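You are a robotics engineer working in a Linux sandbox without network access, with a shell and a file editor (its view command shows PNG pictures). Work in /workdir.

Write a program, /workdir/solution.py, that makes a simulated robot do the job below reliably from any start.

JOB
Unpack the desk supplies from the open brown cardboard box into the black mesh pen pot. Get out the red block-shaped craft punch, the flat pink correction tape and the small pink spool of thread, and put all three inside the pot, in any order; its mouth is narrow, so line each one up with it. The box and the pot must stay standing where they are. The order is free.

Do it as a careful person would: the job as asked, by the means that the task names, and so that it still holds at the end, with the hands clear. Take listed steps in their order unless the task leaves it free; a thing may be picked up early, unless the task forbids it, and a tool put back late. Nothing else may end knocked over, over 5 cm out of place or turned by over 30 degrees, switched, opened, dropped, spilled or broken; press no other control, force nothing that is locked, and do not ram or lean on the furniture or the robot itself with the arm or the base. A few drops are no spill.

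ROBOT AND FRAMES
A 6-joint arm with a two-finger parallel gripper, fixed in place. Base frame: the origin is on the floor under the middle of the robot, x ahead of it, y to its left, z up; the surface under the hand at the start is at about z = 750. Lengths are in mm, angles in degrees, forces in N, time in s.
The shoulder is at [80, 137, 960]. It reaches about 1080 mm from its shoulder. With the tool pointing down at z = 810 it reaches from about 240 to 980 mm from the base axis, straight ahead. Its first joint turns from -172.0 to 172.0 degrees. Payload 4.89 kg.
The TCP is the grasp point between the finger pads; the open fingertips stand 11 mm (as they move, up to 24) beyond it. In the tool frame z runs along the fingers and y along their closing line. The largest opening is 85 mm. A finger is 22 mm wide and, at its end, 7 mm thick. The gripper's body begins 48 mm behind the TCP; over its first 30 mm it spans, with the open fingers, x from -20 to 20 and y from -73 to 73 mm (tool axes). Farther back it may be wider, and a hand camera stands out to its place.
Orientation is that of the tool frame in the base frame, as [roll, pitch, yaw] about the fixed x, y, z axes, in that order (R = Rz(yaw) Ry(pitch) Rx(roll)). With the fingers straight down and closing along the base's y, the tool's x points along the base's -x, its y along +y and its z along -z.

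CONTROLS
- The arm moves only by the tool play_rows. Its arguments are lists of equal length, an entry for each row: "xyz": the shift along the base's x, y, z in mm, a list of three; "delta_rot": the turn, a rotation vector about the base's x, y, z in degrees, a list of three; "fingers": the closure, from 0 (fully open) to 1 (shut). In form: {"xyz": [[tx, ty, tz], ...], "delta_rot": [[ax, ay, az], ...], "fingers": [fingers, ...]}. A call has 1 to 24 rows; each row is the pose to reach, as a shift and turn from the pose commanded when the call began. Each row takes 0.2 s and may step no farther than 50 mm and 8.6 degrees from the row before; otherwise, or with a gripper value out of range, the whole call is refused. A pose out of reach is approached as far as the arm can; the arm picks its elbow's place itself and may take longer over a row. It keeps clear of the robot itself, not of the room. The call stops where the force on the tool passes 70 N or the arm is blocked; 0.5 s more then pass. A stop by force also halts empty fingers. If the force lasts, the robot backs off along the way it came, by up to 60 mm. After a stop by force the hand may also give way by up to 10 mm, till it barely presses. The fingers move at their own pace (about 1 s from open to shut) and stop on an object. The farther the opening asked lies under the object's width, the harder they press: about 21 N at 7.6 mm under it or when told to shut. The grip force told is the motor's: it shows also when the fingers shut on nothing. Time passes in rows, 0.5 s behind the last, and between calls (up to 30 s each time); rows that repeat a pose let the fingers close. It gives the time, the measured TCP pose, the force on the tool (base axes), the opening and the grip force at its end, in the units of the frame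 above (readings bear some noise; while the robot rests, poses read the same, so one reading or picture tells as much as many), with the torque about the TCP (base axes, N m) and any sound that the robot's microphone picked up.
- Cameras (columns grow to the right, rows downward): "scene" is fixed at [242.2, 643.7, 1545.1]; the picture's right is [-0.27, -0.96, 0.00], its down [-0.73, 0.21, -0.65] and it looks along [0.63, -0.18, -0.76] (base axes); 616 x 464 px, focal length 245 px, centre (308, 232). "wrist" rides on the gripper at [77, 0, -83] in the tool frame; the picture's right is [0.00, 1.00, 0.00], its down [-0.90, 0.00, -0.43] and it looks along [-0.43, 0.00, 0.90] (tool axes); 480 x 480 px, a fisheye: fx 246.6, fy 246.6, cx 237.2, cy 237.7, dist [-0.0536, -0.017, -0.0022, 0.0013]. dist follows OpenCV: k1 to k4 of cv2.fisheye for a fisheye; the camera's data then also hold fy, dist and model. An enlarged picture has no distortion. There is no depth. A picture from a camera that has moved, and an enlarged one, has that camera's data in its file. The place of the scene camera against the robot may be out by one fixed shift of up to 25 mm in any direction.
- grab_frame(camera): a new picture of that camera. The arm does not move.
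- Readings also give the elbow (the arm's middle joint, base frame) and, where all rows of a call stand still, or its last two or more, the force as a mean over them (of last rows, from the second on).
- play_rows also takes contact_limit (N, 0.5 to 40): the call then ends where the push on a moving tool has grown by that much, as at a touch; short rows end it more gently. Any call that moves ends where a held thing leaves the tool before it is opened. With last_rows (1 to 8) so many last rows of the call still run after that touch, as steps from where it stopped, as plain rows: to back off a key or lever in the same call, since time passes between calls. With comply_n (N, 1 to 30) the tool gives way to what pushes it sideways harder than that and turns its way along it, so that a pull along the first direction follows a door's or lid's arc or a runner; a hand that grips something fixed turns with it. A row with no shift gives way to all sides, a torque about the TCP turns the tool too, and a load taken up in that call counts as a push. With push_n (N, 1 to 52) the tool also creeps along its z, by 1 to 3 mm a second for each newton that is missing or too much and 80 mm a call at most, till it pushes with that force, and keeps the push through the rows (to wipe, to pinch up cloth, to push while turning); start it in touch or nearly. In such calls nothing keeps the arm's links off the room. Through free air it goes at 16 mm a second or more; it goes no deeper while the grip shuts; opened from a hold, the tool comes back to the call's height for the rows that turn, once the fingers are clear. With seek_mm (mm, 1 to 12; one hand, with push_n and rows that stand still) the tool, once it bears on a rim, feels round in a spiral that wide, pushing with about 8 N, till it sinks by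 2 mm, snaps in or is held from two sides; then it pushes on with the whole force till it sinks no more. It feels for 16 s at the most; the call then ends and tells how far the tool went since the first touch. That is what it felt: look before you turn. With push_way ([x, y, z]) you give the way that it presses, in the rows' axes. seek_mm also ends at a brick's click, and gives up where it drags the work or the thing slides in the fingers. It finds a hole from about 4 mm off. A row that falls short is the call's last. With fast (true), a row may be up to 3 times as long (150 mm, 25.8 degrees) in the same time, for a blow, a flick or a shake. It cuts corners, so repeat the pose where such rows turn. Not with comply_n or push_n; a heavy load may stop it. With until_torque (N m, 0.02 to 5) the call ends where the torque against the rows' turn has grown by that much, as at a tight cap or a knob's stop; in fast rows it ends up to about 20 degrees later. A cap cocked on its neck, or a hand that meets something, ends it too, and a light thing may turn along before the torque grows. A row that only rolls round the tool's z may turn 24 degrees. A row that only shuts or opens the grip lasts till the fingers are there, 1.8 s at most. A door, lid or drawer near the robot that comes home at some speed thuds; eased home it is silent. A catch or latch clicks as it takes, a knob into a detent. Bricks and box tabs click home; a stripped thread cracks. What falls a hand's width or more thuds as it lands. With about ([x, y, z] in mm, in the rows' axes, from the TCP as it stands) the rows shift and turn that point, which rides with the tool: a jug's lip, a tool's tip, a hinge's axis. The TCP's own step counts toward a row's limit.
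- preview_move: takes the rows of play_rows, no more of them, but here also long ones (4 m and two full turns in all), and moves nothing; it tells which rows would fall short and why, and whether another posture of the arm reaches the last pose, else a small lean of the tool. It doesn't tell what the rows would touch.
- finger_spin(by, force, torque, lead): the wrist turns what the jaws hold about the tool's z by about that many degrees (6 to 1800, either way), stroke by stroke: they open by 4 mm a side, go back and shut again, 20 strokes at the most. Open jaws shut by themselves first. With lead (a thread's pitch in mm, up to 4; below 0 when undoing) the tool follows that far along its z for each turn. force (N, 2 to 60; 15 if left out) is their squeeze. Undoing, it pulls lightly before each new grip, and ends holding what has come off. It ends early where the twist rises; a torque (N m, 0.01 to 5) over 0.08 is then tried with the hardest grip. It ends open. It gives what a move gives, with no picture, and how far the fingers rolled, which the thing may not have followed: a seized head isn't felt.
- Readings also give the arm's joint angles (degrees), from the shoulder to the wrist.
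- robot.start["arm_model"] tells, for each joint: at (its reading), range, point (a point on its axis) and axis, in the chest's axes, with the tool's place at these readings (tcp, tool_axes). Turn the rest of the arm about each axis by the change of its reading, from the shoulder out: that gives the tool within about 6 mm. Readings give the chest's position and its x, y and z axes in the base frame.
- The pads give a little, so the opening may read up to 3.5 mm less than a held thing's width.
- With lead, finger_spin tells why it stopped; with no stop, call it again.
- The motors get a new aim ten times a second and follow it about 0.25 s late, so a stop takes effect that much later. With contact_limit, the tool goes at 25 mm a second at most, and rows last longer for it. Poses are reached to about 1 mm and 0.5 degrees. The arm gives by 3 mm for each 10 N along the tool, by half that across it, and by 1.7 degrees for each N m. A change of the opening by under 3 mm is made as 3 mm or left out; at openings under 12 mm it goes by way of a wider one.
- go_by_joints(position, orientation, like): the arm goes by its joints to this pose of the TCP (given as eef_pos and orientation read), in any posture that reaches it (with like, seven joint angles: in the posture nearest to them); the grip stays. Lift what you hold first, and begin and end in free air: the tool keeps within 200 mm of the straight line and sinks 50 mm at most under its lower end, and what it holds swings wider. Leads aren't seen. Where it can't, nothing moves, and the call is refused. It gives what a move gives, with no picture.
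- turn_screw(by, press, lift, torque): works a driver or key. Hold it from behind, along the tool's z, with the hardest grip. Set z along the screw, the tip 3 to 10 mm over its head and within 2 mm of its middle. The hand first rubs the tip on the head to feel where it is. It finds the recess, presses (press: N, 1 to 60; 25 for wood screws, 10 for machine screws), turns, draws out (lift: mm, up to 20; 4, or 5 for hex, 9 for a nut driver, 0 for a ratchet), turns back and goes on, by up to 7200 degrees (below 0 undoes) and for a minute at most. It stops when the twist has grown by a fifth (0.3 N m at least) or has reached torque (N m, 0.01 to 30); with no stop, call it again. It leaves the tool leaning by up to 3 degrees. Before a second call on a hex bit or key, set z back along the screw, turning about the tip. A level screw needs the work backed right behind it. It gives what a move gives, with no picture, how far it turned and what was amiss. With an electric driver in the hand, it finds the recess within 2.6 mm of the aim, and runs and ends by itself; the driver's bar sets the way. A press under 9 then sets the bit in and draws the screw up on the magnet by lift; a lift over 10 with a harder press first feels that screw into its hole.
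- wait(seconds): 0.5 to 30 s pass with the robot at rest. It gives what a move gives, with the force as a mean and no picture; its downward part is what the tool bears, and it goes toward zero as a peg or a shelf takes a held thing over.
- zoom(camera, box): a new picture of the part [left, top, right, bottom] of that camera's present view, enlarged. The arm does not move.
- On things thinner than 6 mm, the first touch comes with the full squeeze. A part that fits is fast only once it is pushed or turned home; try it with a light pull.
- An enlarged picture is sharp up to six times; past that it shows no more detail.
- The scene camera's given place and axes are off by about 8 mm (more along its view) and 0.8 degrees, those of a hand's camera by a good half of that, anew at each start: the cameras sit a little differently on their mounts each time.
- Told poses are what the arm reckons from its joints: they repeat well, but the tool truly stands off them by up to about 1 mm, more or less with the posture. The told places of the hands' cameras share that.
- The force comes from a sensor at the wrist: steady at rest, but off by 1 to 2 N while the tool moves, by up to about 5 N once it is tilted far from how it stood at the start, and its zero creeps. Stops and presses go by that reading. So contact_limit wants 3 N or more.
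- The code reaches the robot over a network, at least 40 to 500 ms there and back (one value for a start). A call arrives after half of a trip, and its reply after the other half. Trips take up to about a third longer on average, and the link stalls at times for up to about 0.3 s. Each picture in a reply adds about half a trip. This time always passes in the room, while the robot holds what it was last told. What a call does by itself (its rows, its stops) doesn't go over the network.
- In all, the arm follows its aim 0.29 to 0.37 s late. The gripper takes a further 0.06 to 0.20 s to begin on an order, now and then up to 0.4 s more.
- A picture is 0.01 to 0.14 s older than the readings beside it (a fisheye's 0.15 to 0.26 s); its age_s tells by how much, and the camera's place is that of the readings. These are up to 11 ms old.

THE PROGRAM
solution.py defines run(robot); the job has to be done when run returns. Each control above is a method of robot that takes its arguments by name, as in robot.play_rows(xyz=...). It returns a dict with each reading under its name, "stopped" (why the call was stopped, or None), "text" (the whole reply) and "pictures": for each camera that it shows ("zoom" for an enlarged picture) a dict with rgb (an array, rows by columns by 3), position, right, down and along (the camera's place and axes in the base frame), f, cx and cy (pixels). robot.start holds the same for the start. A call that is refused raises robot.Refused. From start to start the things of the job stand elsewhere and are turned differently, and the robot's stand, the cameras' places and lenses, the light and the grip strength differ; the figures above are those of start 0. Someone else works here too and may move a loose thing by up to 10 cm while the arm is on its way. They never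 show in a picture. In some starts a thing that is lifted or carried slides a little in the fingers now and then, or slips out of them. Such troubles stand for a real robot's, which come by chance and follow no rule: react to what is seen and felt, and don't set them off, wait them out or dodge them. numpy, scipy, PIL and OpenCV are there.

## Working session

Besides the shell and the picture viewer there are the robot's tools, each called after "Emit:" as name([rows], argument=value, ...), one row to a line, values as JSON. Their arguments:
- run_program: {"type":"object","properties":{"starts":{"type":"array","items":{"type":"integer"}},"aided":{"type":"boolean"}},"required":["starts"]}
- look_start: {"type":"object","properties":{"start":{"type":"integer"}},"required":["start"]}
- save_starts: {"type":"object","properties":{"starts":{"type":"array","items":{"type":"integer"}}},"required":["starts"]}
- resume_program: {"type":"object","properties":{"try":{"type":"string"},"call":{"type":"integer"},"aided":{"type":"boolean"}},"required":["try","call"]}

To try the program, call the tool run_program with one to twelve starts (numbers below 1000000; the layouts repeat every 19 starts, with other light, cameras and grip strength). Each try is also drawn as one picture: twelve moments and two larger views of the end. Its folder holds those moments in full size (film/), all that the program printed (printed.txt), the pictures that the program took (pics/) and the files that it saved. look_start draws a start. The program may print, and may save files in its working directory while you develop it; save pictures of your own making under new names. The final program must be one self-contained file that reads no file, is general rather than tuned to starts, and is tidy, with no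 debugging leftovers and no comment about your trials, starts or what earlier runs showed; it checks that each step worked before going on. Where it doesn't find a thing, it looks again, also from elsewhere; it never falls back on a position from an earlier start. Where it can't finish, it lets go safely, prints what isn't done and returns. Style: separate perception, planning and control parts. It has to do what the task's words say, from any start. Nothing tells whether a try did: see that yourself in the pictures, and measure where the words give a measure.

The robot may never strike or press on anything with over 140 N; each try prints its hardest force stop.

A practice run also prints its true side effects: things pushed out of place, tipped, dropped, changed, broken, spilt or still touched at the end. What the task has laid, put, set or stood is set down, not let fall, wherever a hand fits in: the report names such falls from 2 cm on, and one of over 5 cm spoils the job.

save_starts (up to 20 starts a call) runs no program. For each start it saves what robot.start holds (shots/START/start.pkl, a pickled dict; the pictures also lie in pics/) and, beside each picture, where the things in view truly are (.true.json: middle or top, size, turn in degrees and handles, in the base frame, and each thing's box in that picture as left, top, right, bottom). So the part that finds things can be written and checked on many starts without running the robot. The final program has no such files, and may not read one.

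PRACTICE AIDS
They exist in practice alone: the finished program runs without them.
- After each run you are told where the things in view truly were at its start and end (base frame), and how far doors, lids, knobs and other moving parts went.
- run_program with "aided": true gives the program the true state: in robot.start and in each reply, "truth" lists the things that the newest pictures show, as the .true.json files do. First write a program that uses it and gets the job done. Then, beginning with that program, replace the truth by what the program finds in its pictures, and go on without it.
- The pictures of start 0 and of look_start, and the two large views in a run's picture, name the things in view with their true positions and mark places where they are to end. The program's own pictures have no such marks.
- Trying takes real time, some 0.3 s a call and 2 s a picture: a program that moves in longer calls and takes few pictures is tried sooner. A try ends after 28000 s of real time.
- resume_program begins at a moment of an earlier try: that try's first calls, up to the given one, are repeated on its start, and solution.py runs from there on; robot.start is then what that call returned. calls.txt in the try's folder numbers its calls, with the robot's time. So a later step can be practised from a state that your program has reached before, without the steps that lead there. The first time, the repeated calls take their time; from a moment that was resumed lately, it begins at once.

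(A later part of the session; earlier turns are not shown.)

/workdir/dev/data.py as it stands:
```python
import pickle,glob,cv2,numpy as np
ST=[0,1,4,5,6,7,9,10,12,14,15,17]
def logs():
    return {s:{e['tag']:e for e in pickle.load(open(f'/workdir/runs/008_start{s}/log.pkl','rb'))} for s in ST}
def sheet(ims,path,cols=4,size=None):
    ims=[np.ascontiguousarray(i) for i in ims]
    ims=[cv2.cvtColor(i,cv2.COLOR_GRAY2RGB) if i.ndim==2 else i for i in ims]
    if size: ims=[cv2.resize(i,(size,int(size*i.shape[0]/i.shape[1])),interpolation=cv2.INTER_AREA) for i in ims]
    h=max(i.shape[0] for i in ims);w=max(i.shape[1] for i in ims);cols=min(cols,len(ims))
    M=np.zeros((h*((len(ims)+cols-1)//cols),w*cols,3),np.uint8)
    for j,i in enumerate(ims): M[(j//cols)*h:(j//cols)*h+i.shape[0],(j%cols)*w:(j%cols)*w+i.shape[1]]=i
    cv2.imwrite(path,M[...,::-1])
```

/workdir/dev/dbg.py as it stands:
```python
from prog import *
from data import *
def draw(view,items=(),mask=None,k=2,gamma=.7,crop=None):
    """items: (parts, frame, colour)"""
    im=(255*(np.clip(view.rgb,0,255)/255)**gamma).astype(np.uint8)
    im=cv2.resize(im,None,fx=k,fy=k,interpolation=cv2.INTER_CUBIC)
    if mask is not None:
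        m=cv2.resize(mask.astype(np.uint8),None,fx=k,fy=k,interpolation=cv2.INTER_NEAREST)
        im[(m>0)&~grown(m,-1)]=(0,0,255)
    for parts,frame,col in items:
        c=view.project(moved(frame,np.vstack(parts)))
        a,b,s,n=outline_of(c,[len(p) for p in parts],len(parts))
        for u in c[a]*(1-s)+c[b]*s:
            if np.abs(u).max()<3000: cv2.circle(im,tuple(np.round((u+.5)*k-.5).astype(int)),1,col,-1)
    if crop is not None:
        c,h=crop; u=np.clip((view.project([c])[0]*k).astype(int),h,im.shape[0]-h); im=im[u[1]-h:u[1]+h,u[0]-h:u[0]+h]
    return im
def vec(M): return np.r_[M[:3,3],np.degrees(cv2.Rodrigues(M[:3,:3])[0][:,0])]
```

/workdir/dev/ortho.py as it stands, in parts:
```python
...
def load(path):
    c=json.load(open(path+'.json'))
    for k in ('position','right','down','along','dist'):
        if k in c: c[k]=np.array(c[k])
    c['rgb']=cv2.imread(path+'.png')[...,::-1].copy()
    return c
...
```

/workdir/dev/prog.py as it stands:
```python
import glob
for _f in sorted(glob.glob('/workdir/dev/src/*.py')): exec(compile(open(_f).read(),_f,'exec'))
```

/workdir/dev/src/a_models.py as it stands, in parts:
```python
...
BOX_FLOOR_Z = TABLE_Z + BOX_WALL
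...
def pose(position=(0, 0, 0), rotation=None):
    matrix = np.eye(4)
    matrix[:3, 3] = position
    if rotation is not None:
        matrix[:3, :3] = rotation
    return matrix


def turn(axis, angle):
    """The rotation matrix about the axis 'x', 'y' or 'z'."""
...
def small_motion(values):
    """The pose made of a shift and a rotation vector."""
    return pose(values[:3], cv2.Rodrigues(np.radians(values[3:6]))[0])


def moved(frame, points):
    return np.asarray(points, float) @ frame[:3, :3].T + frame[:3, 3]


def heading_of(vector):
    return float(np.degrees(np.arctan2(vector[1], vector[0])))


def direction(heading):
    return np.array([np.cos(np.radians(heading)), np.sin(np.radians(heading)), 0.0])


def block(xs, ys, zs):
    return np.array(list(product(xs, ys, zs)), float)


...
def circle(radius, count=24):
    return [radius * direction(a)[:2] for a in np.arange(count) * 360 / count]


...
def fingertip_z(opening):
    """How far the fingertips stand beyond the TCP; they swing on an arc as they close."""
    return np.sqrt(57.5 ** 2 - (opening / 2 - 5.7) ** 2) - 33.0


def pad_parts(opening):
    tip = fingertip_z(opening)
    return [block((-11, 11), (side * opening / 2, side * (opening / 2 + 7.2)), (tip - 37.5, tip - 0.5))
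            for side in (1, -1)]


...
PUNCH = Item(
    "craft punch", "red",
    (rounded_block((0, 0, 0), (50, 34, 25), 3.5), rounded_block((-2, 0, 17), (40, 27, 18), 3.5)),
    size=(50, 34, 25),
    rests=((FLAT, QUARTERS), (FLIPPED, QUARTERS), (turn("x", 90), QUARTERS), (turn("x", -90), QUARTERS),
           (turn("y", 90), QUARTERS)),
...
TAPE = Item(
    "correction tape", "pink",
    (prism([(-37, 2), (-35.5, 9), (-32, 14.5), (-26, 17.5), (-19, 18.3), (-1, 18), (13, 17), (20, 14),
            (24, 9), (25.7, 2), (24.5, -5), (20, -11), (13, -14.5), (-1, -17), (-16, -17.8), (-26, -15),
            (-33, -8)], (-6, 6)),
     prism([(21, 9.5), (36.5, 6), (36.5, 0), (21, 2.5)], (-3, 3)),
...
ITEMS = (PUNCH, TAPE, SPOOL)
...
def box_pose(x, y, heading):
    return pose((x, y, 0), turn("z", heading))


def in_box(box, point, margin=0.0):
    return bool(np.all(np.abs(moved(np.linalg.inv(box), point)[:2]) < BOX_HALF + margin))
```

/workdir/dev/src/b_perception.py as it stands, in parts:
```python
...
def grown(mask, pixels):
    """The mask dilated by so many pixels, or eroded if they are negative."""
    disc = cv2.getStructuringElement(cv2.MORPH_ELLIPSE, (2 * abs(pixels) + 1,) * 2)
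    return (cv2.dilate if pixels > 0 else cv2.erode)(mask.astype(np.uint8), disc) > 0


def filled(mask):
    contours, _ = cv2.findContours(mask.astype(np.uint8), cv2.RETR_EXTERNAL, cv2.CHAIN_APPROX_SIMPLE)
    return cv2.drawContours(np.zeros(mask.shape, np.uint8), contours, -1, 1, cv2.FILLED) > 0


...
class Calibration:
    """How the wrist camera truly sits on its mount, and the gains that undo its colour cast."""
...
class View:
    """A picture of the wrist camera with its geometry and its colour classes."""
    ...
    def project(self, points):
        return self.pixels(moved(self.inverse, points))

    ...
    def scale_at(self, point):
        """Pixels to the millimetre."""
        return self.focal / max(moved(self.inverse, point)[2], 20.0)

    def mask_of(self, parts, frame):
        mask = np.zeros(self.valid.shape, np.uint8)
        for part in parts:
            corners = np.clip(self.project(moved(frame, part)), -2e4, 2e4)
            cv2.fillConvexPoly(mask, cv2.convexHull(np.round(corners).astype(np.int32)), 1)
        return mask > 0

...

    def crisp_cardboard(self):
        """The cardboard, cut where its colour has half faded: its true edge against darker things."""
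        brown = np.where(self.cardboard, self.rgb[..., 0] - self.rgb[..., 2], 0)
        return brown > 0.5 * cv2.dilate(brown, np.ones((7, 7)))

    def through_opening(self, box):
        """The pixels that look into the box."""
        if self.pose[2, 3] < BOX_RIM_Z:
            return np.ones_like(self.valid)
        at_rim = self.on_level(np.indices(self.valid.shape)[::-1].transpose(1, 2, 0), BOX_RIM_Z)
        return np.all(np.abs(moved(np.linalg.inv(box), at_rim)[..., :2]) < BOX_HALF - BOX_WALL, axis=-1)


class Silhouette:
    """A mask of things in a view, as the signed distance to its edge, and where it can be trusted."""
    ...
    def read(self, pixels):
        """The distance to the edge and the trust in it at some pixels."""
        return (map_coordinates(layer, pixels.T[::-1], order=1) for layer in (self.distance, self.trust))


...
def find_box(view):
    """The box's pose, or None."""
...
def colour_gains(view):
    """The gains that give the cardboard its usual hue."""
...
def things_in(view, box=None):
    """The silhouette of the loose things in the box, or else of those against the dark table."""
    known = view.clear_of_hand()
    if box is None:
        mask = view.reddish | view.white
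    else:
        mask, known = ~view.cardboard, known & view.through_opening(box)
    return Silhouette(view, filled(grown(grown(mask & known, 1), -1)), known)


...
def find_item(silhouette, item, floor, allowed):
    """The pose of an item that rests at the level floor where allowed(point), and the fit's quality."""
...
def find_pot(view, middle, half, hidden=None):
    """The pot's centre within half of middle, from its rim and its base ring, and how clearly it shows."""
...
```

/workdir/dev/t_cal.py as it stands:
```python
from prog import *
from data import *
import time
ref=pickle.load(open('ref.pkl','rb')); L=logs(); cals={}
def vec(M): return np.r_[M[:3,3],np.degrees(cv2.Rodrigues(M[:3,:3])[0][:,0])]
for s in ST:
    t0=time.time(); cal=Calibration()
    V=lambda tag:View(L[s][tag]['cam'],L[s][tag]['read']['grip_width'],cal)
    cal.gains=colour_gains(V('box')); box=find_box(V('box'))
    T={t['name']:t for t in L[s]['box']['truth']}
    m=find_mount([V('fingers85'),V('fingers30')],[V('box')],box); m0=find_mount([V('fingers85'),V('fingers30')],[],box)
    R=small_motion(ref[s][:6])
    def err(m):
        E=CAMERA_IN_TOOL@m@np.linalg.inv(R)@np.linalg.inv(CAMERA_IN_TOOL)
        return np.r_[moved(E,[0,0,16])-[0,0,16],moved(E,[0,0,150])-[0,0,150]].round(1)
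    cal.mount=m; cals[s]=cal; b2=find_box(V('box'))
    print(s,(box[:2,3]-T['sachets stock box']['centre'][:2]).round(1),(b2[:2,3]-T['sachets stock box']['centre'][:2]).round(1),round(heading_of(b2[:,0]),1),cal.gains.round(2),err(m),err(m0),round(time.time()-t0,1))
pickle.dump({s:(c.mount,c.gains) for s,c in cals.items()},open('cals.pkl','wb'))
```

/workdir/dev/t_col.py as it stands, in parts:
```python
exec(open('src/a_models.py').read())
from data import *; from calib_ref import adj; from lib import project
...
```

View /tmp/a.png

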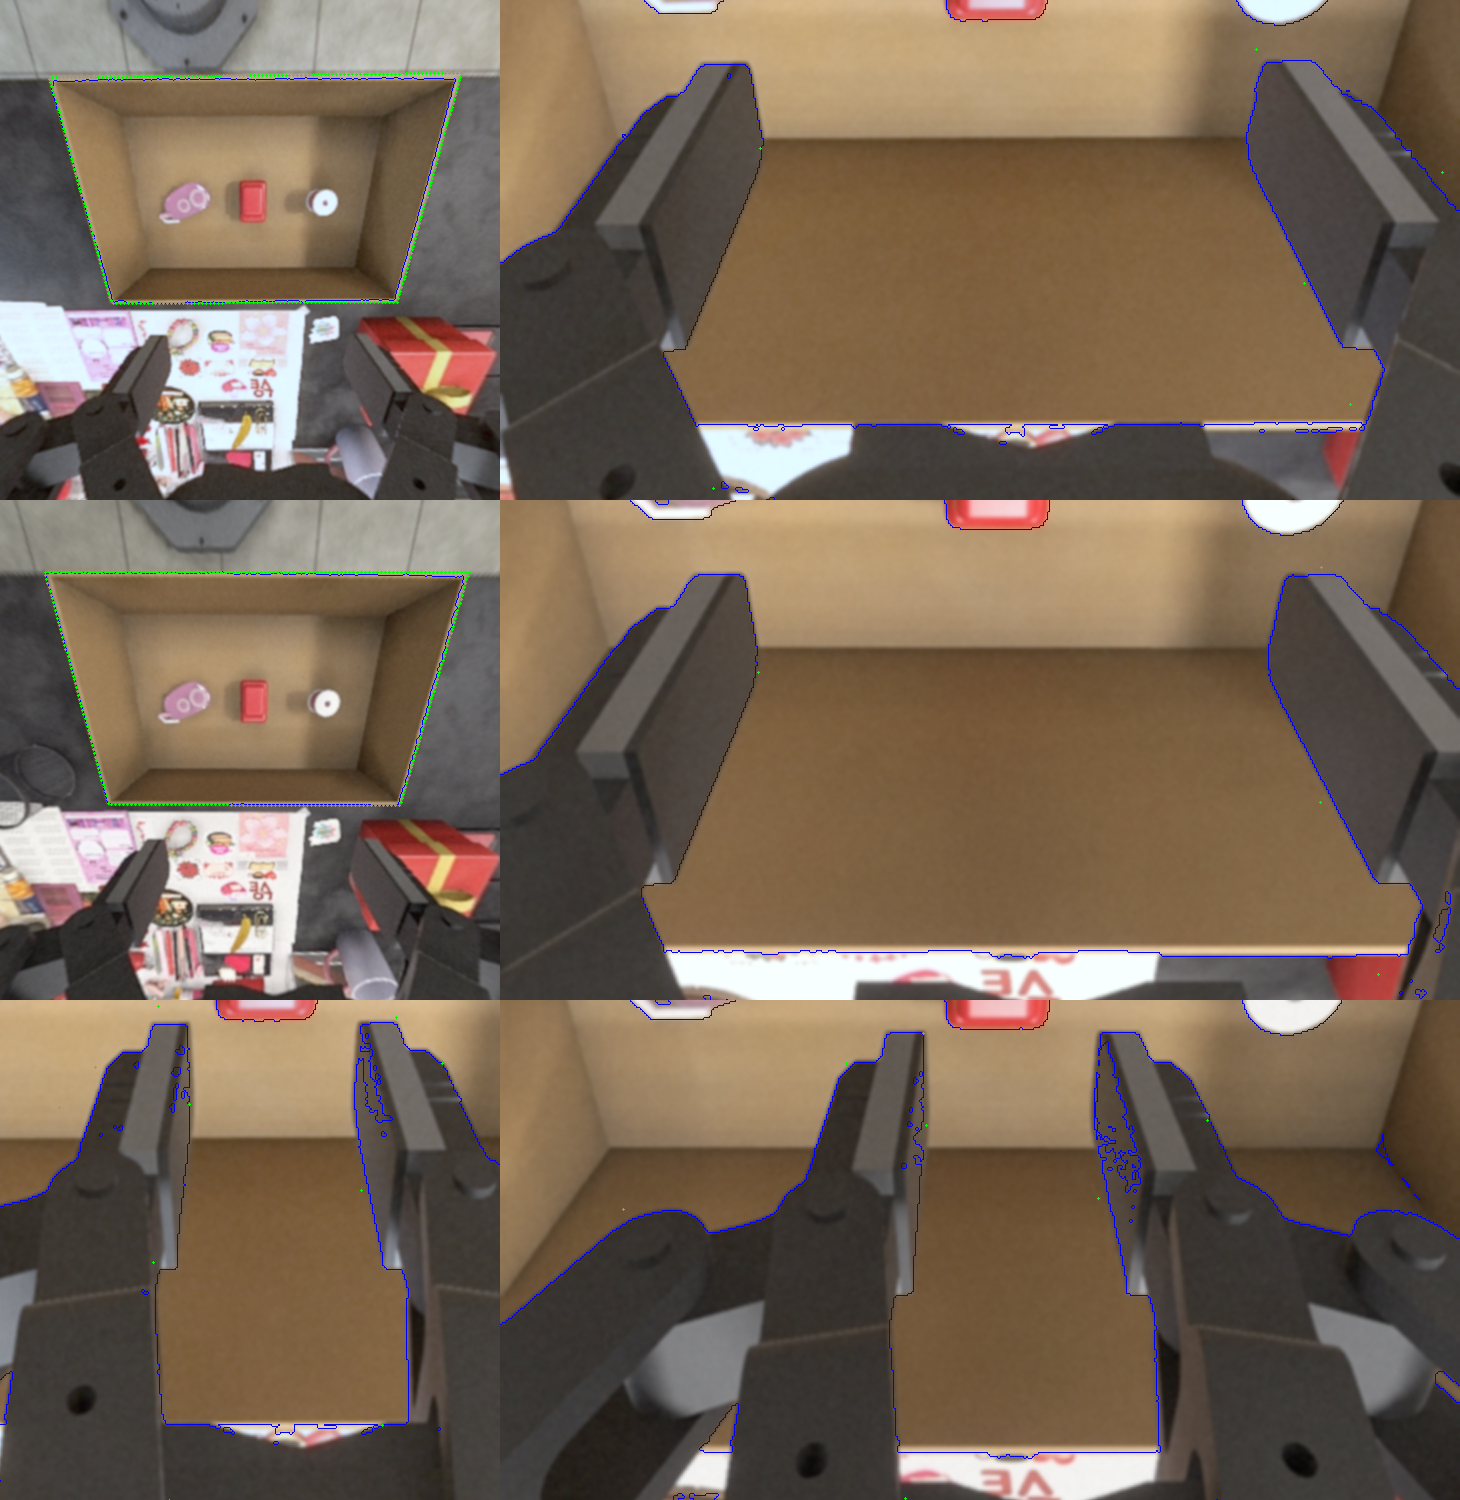

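```bash
cd /workdir/dev && cat > t2.py <<'EOF'
from dbg import *
from scipy.optimize import least_squares
ref=pickle.load(open('ref.pkl','rb')); L=logs()
D=[]
for s in ST:
    cal=Calibration(small_motion(ref[s][:6]))
    V=lambda tag:View(L[s][tag]['cam'],L[s][tag]['read']['grip_width'],cal)
    cal.gains=colour_gains(V('box'))
    for tag in ('fingers85','fingers30'):
        v=V(tag); D.append((s,tag,v,Silhouette(v,~v.crisp_cardboard(),v.valid)))
# residual per named edge (mm), mean of both sides
for tag in ('fingers85','fingers30'):
  rows=[]
  for s,t,v,sil in D:
    if t!=tag: continue
    w=v.opening; tip=fingertip_z(w)-.5; row=[w]
    E={'far':((-11,w/2,tip-3),(-11,w/2,tip-30)),'tipx':((-8,w/2,tip),(8,w/2,tip)),'tipy':((11,w/2+1.5,tip),(11,w/2+5.5,tip)),'outer':((11,w/2+7.2,tip-1.5),(11,w/2+7.2,tip-6))}
    for k,(a,b) in E.items():
        r=[]
        for sg in (1,-1):
            P=np.linspace(a,b,12)*(1,sg,1); W=moved(v.tool,P)
            d,_=sil.read(v.project(W)); r.append(np.median(d)/v.scale_at(W[6]))
        row.append(np.mean(r))
    rows.append(row)
  print(tag); print(np.round(rows,2)); print(np.median(rows,0).round(2))
EOF
python3 t2.py
```

```text
fingers85
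[[ 8.52e+01  3.60e-01 -2.80e-01  1.04e+00  2.70e-01]
 [ 8.53e+01  4.80e-01 -1.50e-01  8.00e-01 -2.00e-02]
 [ 8.51e+01  5.70e-01 -2.00e-01  8.70e-01 -1.70e-01]
 [ 8.52e+01  6.30e-01  2.70e-01  1.31e+00  3.00e-02]
 [ 8.52e+01  6.50e-01 -2.50e-01  5.60e-01 -2.60e-01]
 [ 8.51e+01  5.90e-01  3.00e-01  1.60e+00  3.30e-01]
 [ 8.50e+01  5.50e-01 -1.50e-01  7.50e-01 -1.70e-01]
 [ 8.53e+01 -2.80e-01  2.90e-01  3.01e+00  1.57e+00]
 [ 8.51e+01  6.90e-01 -4.90e-01  7.00e-02 -4.00e-01]
 [ 8.53e+01  5.20e-01 -6.10e-01  5.30e-01 -1.60e-01]
 [ 8.50e+01  5.70e-01 -9.00e-02  7.70e-01  1.50e-01]
 [ 8.51e+01  7.00e-01 -4.00e-02  7.60e-01 -8.00e-02]]
[ 8.515e+01  5.700e-01 -1.500e-01  7.800e-01 -5.000e-02]
fingers30
[[29.6   0.53  0.66  1.07  0.53]
 [30.5   0.32  0.47  0.94  0.47]
 [30.7   0.18  0.34  1.2   0.57]
 [29.5   0.75  0.83  1.26  0.46]
 [30.1   0.22  0.44  0.73  0.47]
 [30.4   0.34  0.82  1.56  0.9 ]
 [29.6   0.21  0.55  0.97  0.47]
 [30.4   0.12  0.76  3.12  1.84]
 [30.8   0.13  0.15  0.25  0.45]
 [29.7   0.34  0.32  0.54  0.34]
 [30.4   0.57  1.92  0.78  0.62]
 [30.3   0.64  1.45  0.82  0.41]]
[30.35  0.33  0.61  0.96  0.47]
```

```bash
cd /workdir/dev && python3 - <<'EOF'
p='src/a_models.py'; s=open(p).read()
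s=s.replace("block((-11, 11), (side * opening / 2, side * (opening / 2 + 7.2)), (tip - 37.5, tip - 0.5))","block((-10.7, 10.7), side * (opening / 2 + np.array([0.2, 7.0])), (tip - 37.5, tip - 1.3))")
open(p,'w').write(s)
EOF
python3 t_cal.py; cat > t_it.py <<'EOF'
from dbg import *
from t_col import tpose as _tp
import time
L=logs(); cals=pickle.load(open('cals.pkl','rb'))
def tpose(it,T):
    t=T[it.name]; c=np.array(t['centre'],float)
    if it is PUNCH: return pose([c[0],c[1],765.5],turn('z',t['yaw']+90))
    if it is TAPE: return pose(c+direction(t['yaw']+23),turn('z',t['yaw']+23))
    return pose([c[0],c[1],774.5],turn('y',90))
if __name__=='__main__':
  for s in ST:
    cal=Calibration(*cals[s])
    V=lambda tag:View(L[s][tag]['cam'],L[s][tag]['read']['grip_width'],cal)
    T={t['name']:t for t in L[s]['box']['truth']}
    box=find_box(V('box'))
    for tag in ('box','fingers85','items90'):
        t0=time.time(); sil=things_in(V(tag),box); out=f'{s:2d} {tag:9s}'
        for it in ITEMS:
            p,q=find_item(sil,it,BOX_FLOOR_Z,lambda p:in_box(box,p))
            if p is None: out+=' | none'; continue
            t=tpose(it,T); out+=f' | {(p[:3,3]-t[:3,3]).round(1)} a{np.degrees(np.linalg.norm(cv2.Rodrigues(p[:3,:3]@t[:3,:3].T)[0])):.0f} q{q:.2f}'
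        print(out,round(time.time()-t0,1))
    c=np.array(T['pen pot']['centre'][:2]) if 'pen pot' in T else np.array([t for t in L[s]['pot']['truth'] if t['name']=='pen pot'][0]['centre'][:2])
    out='   pot'
    for tag,mid,half in (('table',box[:2,3]+[0,-400],300),('pot',c+[10,-20],110),('potnear',c+[5,5],30)):
        t0=time.time(); p,q=find_pot(V(tag),mid,half); out+=f' | {tag} {(p-c).round(1)} q{q:.2f} t{time.time()-t0:.1f}'
    print(out)
EOF
python3 t_it.py
```

```text
0 [-3.3  5. ] [-1.8  0.1] 0.4 [0.96 0.99 1.05] [ 0.2 -0.1 -0.8  1.3  0.8 -0.8] [-0.1 -0.1 -0.2 -0.1 -0.1 -0.2] 1.3
1 [3.2 0.1] [-3.5 -1.9] -0.0 [0.96 0.97 1.07] [ 0.1  0.1 -0.2  2.3 -0.1 -0.3] [-0.1  0.1  0.3  1.4  0.9  0.3] 1.2
4 [-1.3  3.1] [0.9 0.4] 0.1 [0.94 0.99 1.06] [-0.4 -0.6 -0.7 -0.8 -0.  -0.7] [ 0.1 -0.6 -0.1  2.2  0.2 -0.1] 1.3
5 [-4.1  4.4] [-0.2 -0.2] 0.0 [0.96 1.01 1.02] [-0.6 -0.9 -0.5  0.4  0.2 -0.5] [-0.5 -0.8  1.4  0.6 -0.3  1.4] 1.0
6 [-1.5  4. ] [1.1 1. ] 0.2 [0.93 0.98 1.09] [-0.6 -0.2 -0.5 -0.7  0.5 -0.5] [-0.1 -0.2 -0.1  2.7  0.9 -0.2] 1.2
7 [-2.4  2.4] [-0.5 -0.4] 0.1 [0.92 0.99 1.08] [-0.3 -1.5 -0.7  0.7 -0.1 -0.7] [ 0.1 -1.6  1.3  2.8 -0.2  1.2] 1.3
9 [ 2.1 -3. ] [-0.7 -0.7] -0.0 [0.91 0.99 1.1 ] [-0.4 -0.6 -1.7  0.1 -0.5 -1.7] [-0.  -0.6  0.   2.   0.1  0. ] 1.2
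10 [-1.6 -1.7] [0.4 0.9] -0.2 [0.86 0.98 1.16] [ 1.3 -0.7 -1.9  0.8  1.1 -2. ] [ 1.6 -0.9  2.   2.2  0.6  2. ] 1.2
12 [1.8 2.3] [ 0.6 -0.2] 0.1 [0.99 1.   1.01] [-0.7  0.2 -0.6 -0.4  0.1 -0.6] [-0.   0.2 -1.   3.3  0.2 -1.1] 1.4
14 [0.8 0.2] [ 1.3 -0.6] -0.1 [0.96 1.01 1.04] [-0.5 -0.6 -1.  -1.2 -0.6 -1. ] [-0.  -0.6 -0.7  1.9  0.  -0.8] 1.2
15 [ 5.4 -4.2] [-2.   0.2] 0.1 [0.95 0.97 1.07] [-0.3  0.1  0.4  1.   0.6  0.4] [-0.6  0.1  0.9 -0.4  0.7  0.9] 1.2
17 [-0.7 -3.1] [ 0.8 -1.1] -0.3 [0.97 1.   1.03] [-0.9  0.1 -0.7 -0.5 -0.3 -0.7] [-0.5  0.1  0.2  1.4 -0.6  0.2] 1.2
 0 box       | [-2.6  0.2 13.5] a180 q0.78 | [-3.1  0.5 -1. ] a1 q0.55 | [-4.7  1.2  0. ] a72 q0.51 0.8
 0 fingers85 | [-1.   0.8  0. ] a1 q0.84 | [ 0.2  0.7 -1. ] a0 q0.71 | [-1.2  1.3  0. ] a41 q0.83 0.5
 0 items90   | [-0.1  2.8 13.5] a180 q0.72 | [ 2.8  5.7 -1. ] a180 q0.47 | [0.6 2.7 0. ] a93 q0.44 0.5
   pot | table [-3.5  1. ] q0.82 t0.5 | pot [-0.2 -0.2] q0.86 t0.1 | potnear [-0.3 -0.9] q0.74 t0.1
 1 box       | [-5.5 -1.6 13.5] a180 q0.73 | [-2.9 -0.  -1. ] a9 q0.44 | [-5.1  1.1  0. ] a76 q0.46 0.6
 1 fingers85 | [-2.2  0.2  0. ] a0 q0.81 | [-1.7  0.1 -1. ] a1 q0.67 | [-2.4  0.5  0. ] a142 q0.74 0.8
 1 items90   | [ 0.1  4.7 13.5] a180 q0.64 | [ 2.7  7.2 -1. ] a180 q0.51 | [ -3.8 -75.2  -7.5] a180 q0.38 0.5
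   pot | table [-2.5 -0.2] q0.72 t0.4 | pot [ 0.8 -1.2] q0.77 t0.1 | potnear [ 0.3 -1. ] q0.66 t0.1
 4 box       | [-0.8 -0.5 13.5] a180 q0.79 | [-1.6 -0.6 -1. ] a1 q0.49 | [-0.  2.  0.] a138 q0.45 0.8
 4 fingers85 | [0.6 0.3 0. ] a0 q0.81 | [ 0.6 -0.3 -1. ] a4 q0.66 | [0.7 1.3 0. ] a159 q0.75 0.8
 4 items90   | [-0.5  0.6 13.5] a180 q0.71 | [ 3.3  2.3 -1. ] a180 q0.46 | [ -5.  -79.9  -7.5] a180 q0.42 0.4
   pot | table [0.8 0.2] q0.78 t0.4 | pot [ 0.  -0.3] q0.81 t0.1 | potnear [-0.2 -1.4] q0.68 t0.1
 5 box       | [-2.3  0.5 13.5] a180 q0.79 | [-2.6  0.3 -1. ] a1 q0.49 | [-2.6  2.5  0. ] a80 q0.46 0.7
 5 fingers85 | [-0.9  0.8  0. ] a0 q0.87 | [ 0.1  0.2 -1. ] a2 q0.69 | [-0.9  1.7  0. ] a39 q0.77 0.4
 5 items90   | [-0.9  2.3 13.5] a180 q0.69 | [ 1.7  4.9 -1. ] a180 q0.45 | [1.3 1.8 0. ] a99 q0.51 0.5
   pot | table [-2.1 -1.3] q0.79 t0.5 | pot [0.  1.5] q0.84 t0.1 | potnear [ 0.3 -0.5] q0.70 t0.1
 6 box       | [0.6 0.7 0. ] a1 q0.71 | [ 4.6  1.7 -1. ] a180 q0.40 | [-0.3  2.2  0. ] a71 q0.52 0.7
 6 fingers85 | [0.5 0.9 0. ] a1 q0.79 | [ 1.8  0.5 -1. ] a1 q0.66 | [0.8 1.4 0. ] a146 q0.81 0.7
 6 items90   | [ 0.3  1.1 13.5] a180 q0.70 | [ 2.9  4.4 -1. ] a180 q0.46 | [2.2 1.  0. ] a95 q0.53 0.5
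   pot | table [0.9 0.8] q0.81 t0.5 | pot [0.2 0.5] q0.77 t0.1 | potnear [-0.2 -0.9] q0.60 t0.1
 7 box       | [-2.8  0.4 13.5] a180 q0.77 | [-3.1 -0.1 -1. ] a1 q0.52 | [-3.3  2.6  0. ] a64 q0.44 0.7
 7 fingers85 | [-0.7  0.7  0. ] a0 q0.85 | [ 0.5  0.2 -1. ] a1 q0.63 | [-0.9  1.7  0. ] a135 q0.72 1.0
 7 items90   | [-0.4  1.3 13.5] a180 q0.68 | [ 2.2  3.7 -1. ] a180 q0.49 | [-2.3  1.9  0. ] a78 q0.44 0.5
   pot | table [-2.8 -0.4] q0.78 t0.5 | pot [-1.1  0.7] q0.78 t0.2 | potnear [-0.6 -1.1] q0.66 t0.1
 9 box       | [-2.6 -0.8 13.5] a180 q0.73 | [-4.1 -0.2 -1. ] a5 q0.46 | [-2.8  2.   0. ] a128 q0.45 0.8
 9 fingers85 | [-0.4 -0.2  0. ] a0 q0.78 | [ 0.1 -0.7 -1. ] a2 q0.55 | [-0.   1.1  0. ] a138 q0.65 1.0
 9 items90   | [ 1.  -5.8  4.5] a176 q0.57 | [ 3.8  4.4 -1. ] a180 q0.42 | [ -4.6 -78.1  -7.5] a177 q0.36 0.6
   pot | table [-2.5 -1.9] q0.74 t0.5 | pot [-0.8  0.8] q0.72 t0.1 | potnear [-0.3 -1.3] q0.65 t0.1
10 box       | [-1.4  1.7 13.5] a180 q0.76 | [-2.7  1.8 -1. ] a2 q0.49 | [-0.9  4.7  0. ] a105 q0.46 0.8
10 fingers85 | [-0.   1.9  0. ] a0 q0.81 | [ 0.8  0.6 -1. ] a2 q0.65 | [1.  3.9 0. ] a65 q0.66 1.0
10 items90   | [ 0.7  1.  13.5] a180 q0.53 | [ 3.   2.3 -1. ] a180 q0.47 | [  4.6 -79.2  -7.5] a179 q0.35 0.6
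   pot | table [-1.1 -0. ] q0.82 t0.5 | pot [-1.9  2.2] q0.71 t0.1 | potnear [-0.4 -0.3] q0.60 t0.1
12 box       | [-0.7 -0.5 13.5] a180 q0.78 | [-1.5 -0.7 -1. ] a2 q0.53 | [-1.3  1.7  0. ] a150 q0.48 0.7
12 fingers85 | [ 0.1 -0.   0. ] a0 q0.81 | [ 1.3 -0.5 -1. ] a1 q0.66 | [-0.1  0.6  0. ] a145 q0.76 0.5
12 items90   | [ 0.1  1.2 13.5] a180 q0.61 | [ 2.8  2.6 -1. ] a180 q0.45 | [ -1.9 -79.2  -7.5] a180 q0.38 0.5
   pot | table [-0.  -0.2] q0.69 t0.5 | pot [ 0.2 -0.6] q0.85 t0.1 | potnear [ 0.  -0.9] q0.70 t0.1
14 box       | [-0.1 -1.3 13.5] a180 q0.74 | [-0.9 -1.6 -1. ] a1 q0.51 | [0.1 0.6 0. ] a72 q0.53 0.6
14 fingers85 | [ 1.  -0.4  0. ] a0 q0.80 | [ 1.7 -1.4 -1. ] a2 q0.65 | [1.5 0.1 0. ] a148 q0.78 0.5
14 items90   | [-0.1  0.4 13.5] a180 q0.66 | [ 0.5  2.5 -1. ] a180 q0.49 | [ 1.7 -0.1  0. ] a83 q0.48 0.4
   pot | table [ 0.4 -1.3] q0.66 t0.5 | pot [-0.3  0.3] q0.80 t0.1 | potnear [-0.  -0.9] q0.63 t0.1
15 box       | [-3.4  0.  13.5] a180 q0.79 | [-0.   0.1 -1. ] a170 q0.42 | [-3.8  1.6  0. ] a172 q0.52 0.7
15 fingers85 | [-0.7  0.4  0. ] a0 q0.78 | [ 0.3  0.6 -1. ] a0 q0.74 | [-0.8  0.5  0. ] a146 q0.81 0.5
15 items90   | [1.6 2.1 0. ] a176 q0.49 | [ 4.6  4.8 -1. ] a180 q0.49 | [3.2 2.8 0. ] a173 q0.44 0.4
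   pot | table [-1.4 -0. ] q0.85 t0.5 | pot [ 0.3 -0.7] q0.88 t0.1 | potnear [ 0.5 -1.1] q0.78 t0.1
17 box       | [-1.3 -1.  13.5] a180 q0.79 | [-2.1 -1.2 -1. ] a2 q0.53 | [-1.   0.2  0. ] a114 q0.50 0.7
17 fingers85 | [ 0.3 -0.9  0. ] a0 q0.80 | [ 0.1 -1.5 -1. ] a2 q0.68 | [ 0.6 -0.3  0. ] a134 q0.80 0.5
17 items90   | [ 0.4 -0.4 13.5] a180 q0.59 | [ 2.6  1.9 -1. ] a180 q0.50 | [ -3.6 -80.2  -7.5] a179 q0.38 0.5
   pot | table [-0.4 -0.2] q0.84 t0.5 | pot [-0.8 -0.2] q0.85 t0.1 | potnear [-0.8 -0.2] q0.66 t0.1
```

```bash
cd /workdir/dev && cat > t3.py <<'EOF'
from t_it import *
ims=[]
for s in (4,10):
    cal=Calibration(*cals[s])
    V=lambda tag:View(L[s][tag]['cam'],L[s][tag]['read']['grip_width'],cal)
    T={t['name']:t for t in L[s]['box']['truth']}
    box=find_box(V('box'))
    for tag,k in (('box',6),('fingers85',3),('items90',6)):
        v=V(tag); sil=things_in(v,box); print(tag,v.focal,v.scale_at(tpose(PUNCH,T)[:3,3]))
        for it in ITEMS:
            t=tpose(it,T)
            ims.append(draw(v,[(it.parts,t,(0,255,0))],sil.mask,k=k,crop=(t[:3,3],170),gamma=1))
sheet([ims[i] for i in (0,1,2,3,4,5,6,7,8,12,13,14)],'/tmp/a.png',3)
EOF
python3 t3.py
```

```text
box 246.6 0.7867099037603436
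fingers85 346.6 1.5325258962222197
items90 111.9 0.49241096123559064
box 246.6 0.7713006514083868
fingers85 346.6 1.4867668903158775
items90 111.9 0.47750109392827406
```

View /tmp/a.png

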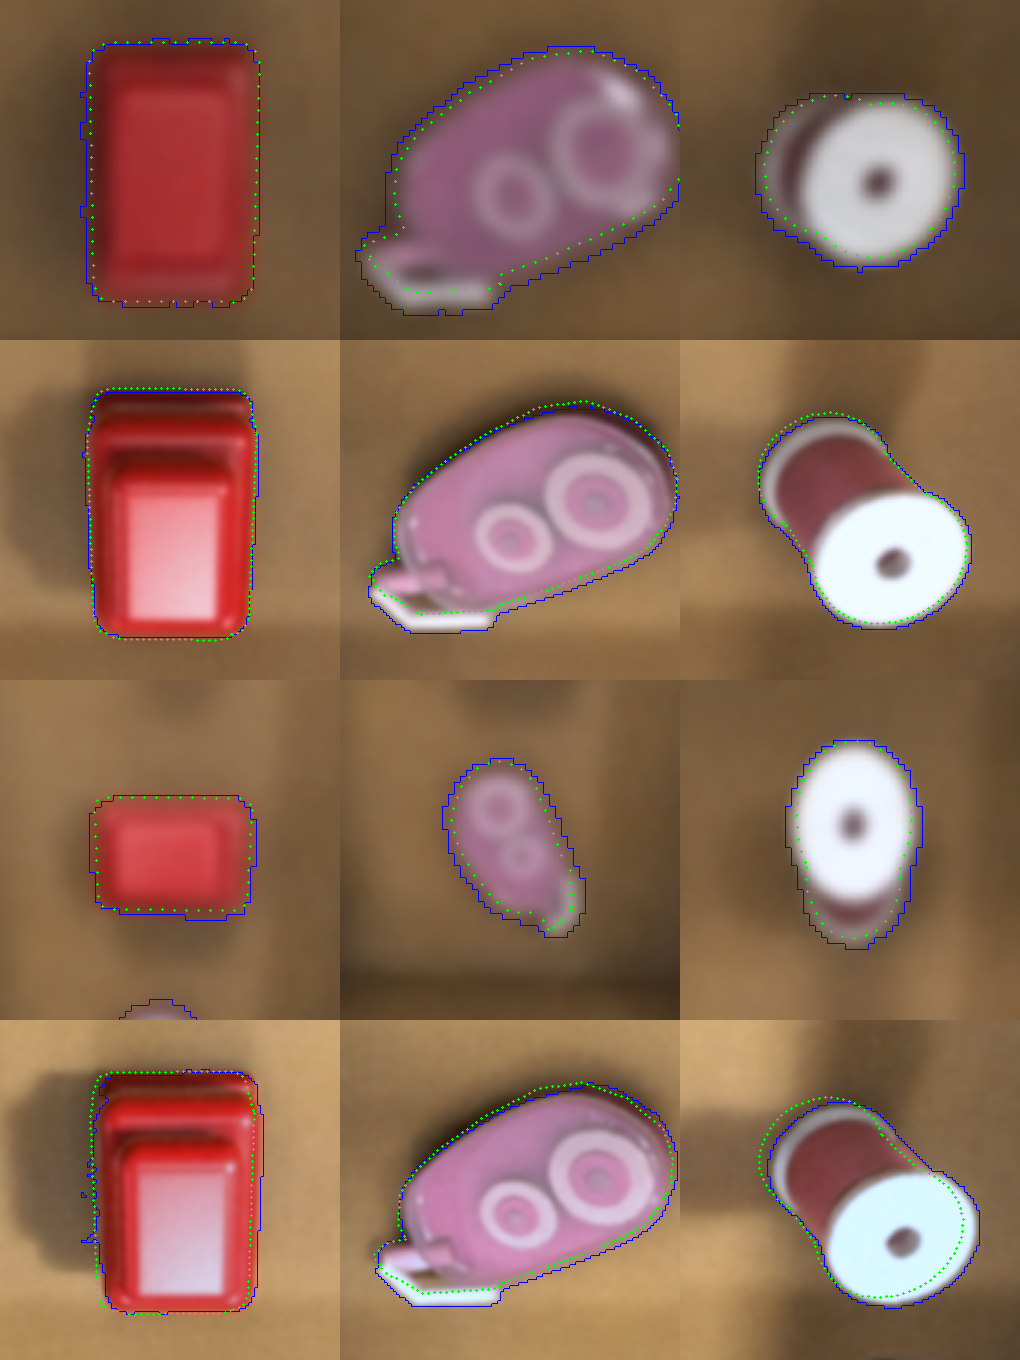

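```bash
cd /workdir/dev && python3 - <<'EOF'
p='src/b_perception.py'; s=open(p).read()
s=s.replace('''    def crisp_cardboard(self):
        """The cardboard, cut where its colour has half faded: its true edge against darker things."""
        brown = np.where(self.cardboard, self.rgb[..., 0] - self.rgb[..., 2], 0)
        return brown > 0.5 * cv2.dilate(brown, np.ones((7, 7)))
''','''    def crisp_cardboard(self):
        return trimmed(self.cardboard, self.rgb[..., 0] - self.rgb[..., 2])
''')
s=s.replace('''def filled(mask):''','''def trimmed(mask, strength):
    """The mask cut back to where its strength has half faded, which is the true place of a blurred edge."""
    strength = np.where(mask, strength, 0)
    return strength > 0.5 * cv2.dilate(strength, np.ones((7, 7)))


def filled(mask):''')
s=s.replace('''        mask = view.reddish | view.white
    else:
        mask, known = ~view.cardboard, known & view.through_opening(box)
''','''        mask = trimmed(view.reddish | view.white, view.rgb[..., 0])
    else:
        fringe = trimmed(grown(view.cardboard, 2), view.rgb[..., 1] - view.rgb[..., 2])
        mask, known = ~view.cardboard & ~fringe, known & view.through_opening(box)
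''')
open(p,'w').write(s)
EOF
cat > t4.py <<'EOF'
from t_it import *
import json
def load(path):
    c=json.load(open(path+'.json'))
    for k in ('position','right','down','along','dist'):
        if k in c: c[k]=np.array(c[k])
    c['rgb']=cv2.imread(path+'.png')[...,::-1].copy()
    return c
if __name__=='__main__':
  ims=[]
  box=box_pose(640,200,0)
  cal=Calibration()
  srcs=[(View(load('../runs/002_start2/pics/'+n),85,cal),box) for n in ('003_zoom','009_zoom')]
  for s in (0,5):
    cal=Calibration(*cals[s]); V=lambda tag:View(L[s][tag]['cam'],L[s][tag]['read']['grip_width'],cal)
    srcs.append((V('fingers85'),find_box(V('box'))))
  for v,box in srcs:
    sil=things_in(v,box); p,q=find_item(sil,TAPE,BOX_FLOOR_Z,lambda p:True); print(p[:3,3],heading_of(p[:,0]),q,v.focal,v.pose[:3,3])
    a=np.arange(-45,45,1/8.); X,Y=np.meshgrid(a,-a[130:-130]); P=moved(p,np.stack([X.ravel(),Y.ravel(),0*X.ravel()+1],1))
    u=v.project(P).reshape(*X.shape,2).astype(np.float32)
    im=cv2.remap(np.clip(v.rgb,0,255).astype(np.uint8),u,None,cv2.INTER_CUBIC); m=cv2.remap(sil.distance,u,None,cv2.INTER_LINEAR)<0
    im[m&~grown(m,-1)]=(0,0,255)
    mm=cv2.remap(v.mask_of(TAPE.parts,p).astype(np.float32),u,None,cv2.INTER_LINEAR)>.5; im[mm&~grown(mm,-1)]=(0,255,0)
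    for x in range(-40,45,5):
        for y in range(-25,30,5): cv2.circle(im,(int((x+45)*8),int((45-y)*8-130)),2 if x%10==0 and y%10==0 else 1,(255,255,0) if x and y else (0,0,0),-1)
    ims.append(im)
  sheet(ims,'/tmp/a.png',2)
EOF
python3 t4.py
```

```text
[643.8049842  109.98979201 759.        ] -66.63037966784233 0.6063443035157472 821.2 [563.3 200.6 982.6]
[644.40562361 107.59866813 759.        ] -67.48082542018494 0.6565258106028868 991.2 [599.5 227.1 982.9]
[641.23773216 109.48916063 759.        ] -66.11858158693526 0.7263134100458588 346.6 [548.42596763 193.43593308 972.39446194]
[641.24617637  58.9826359  759.        ] -67.19165926311543 0.7310625483493776 346.6 [548.03991108 144.44488506 972.19373752]
```

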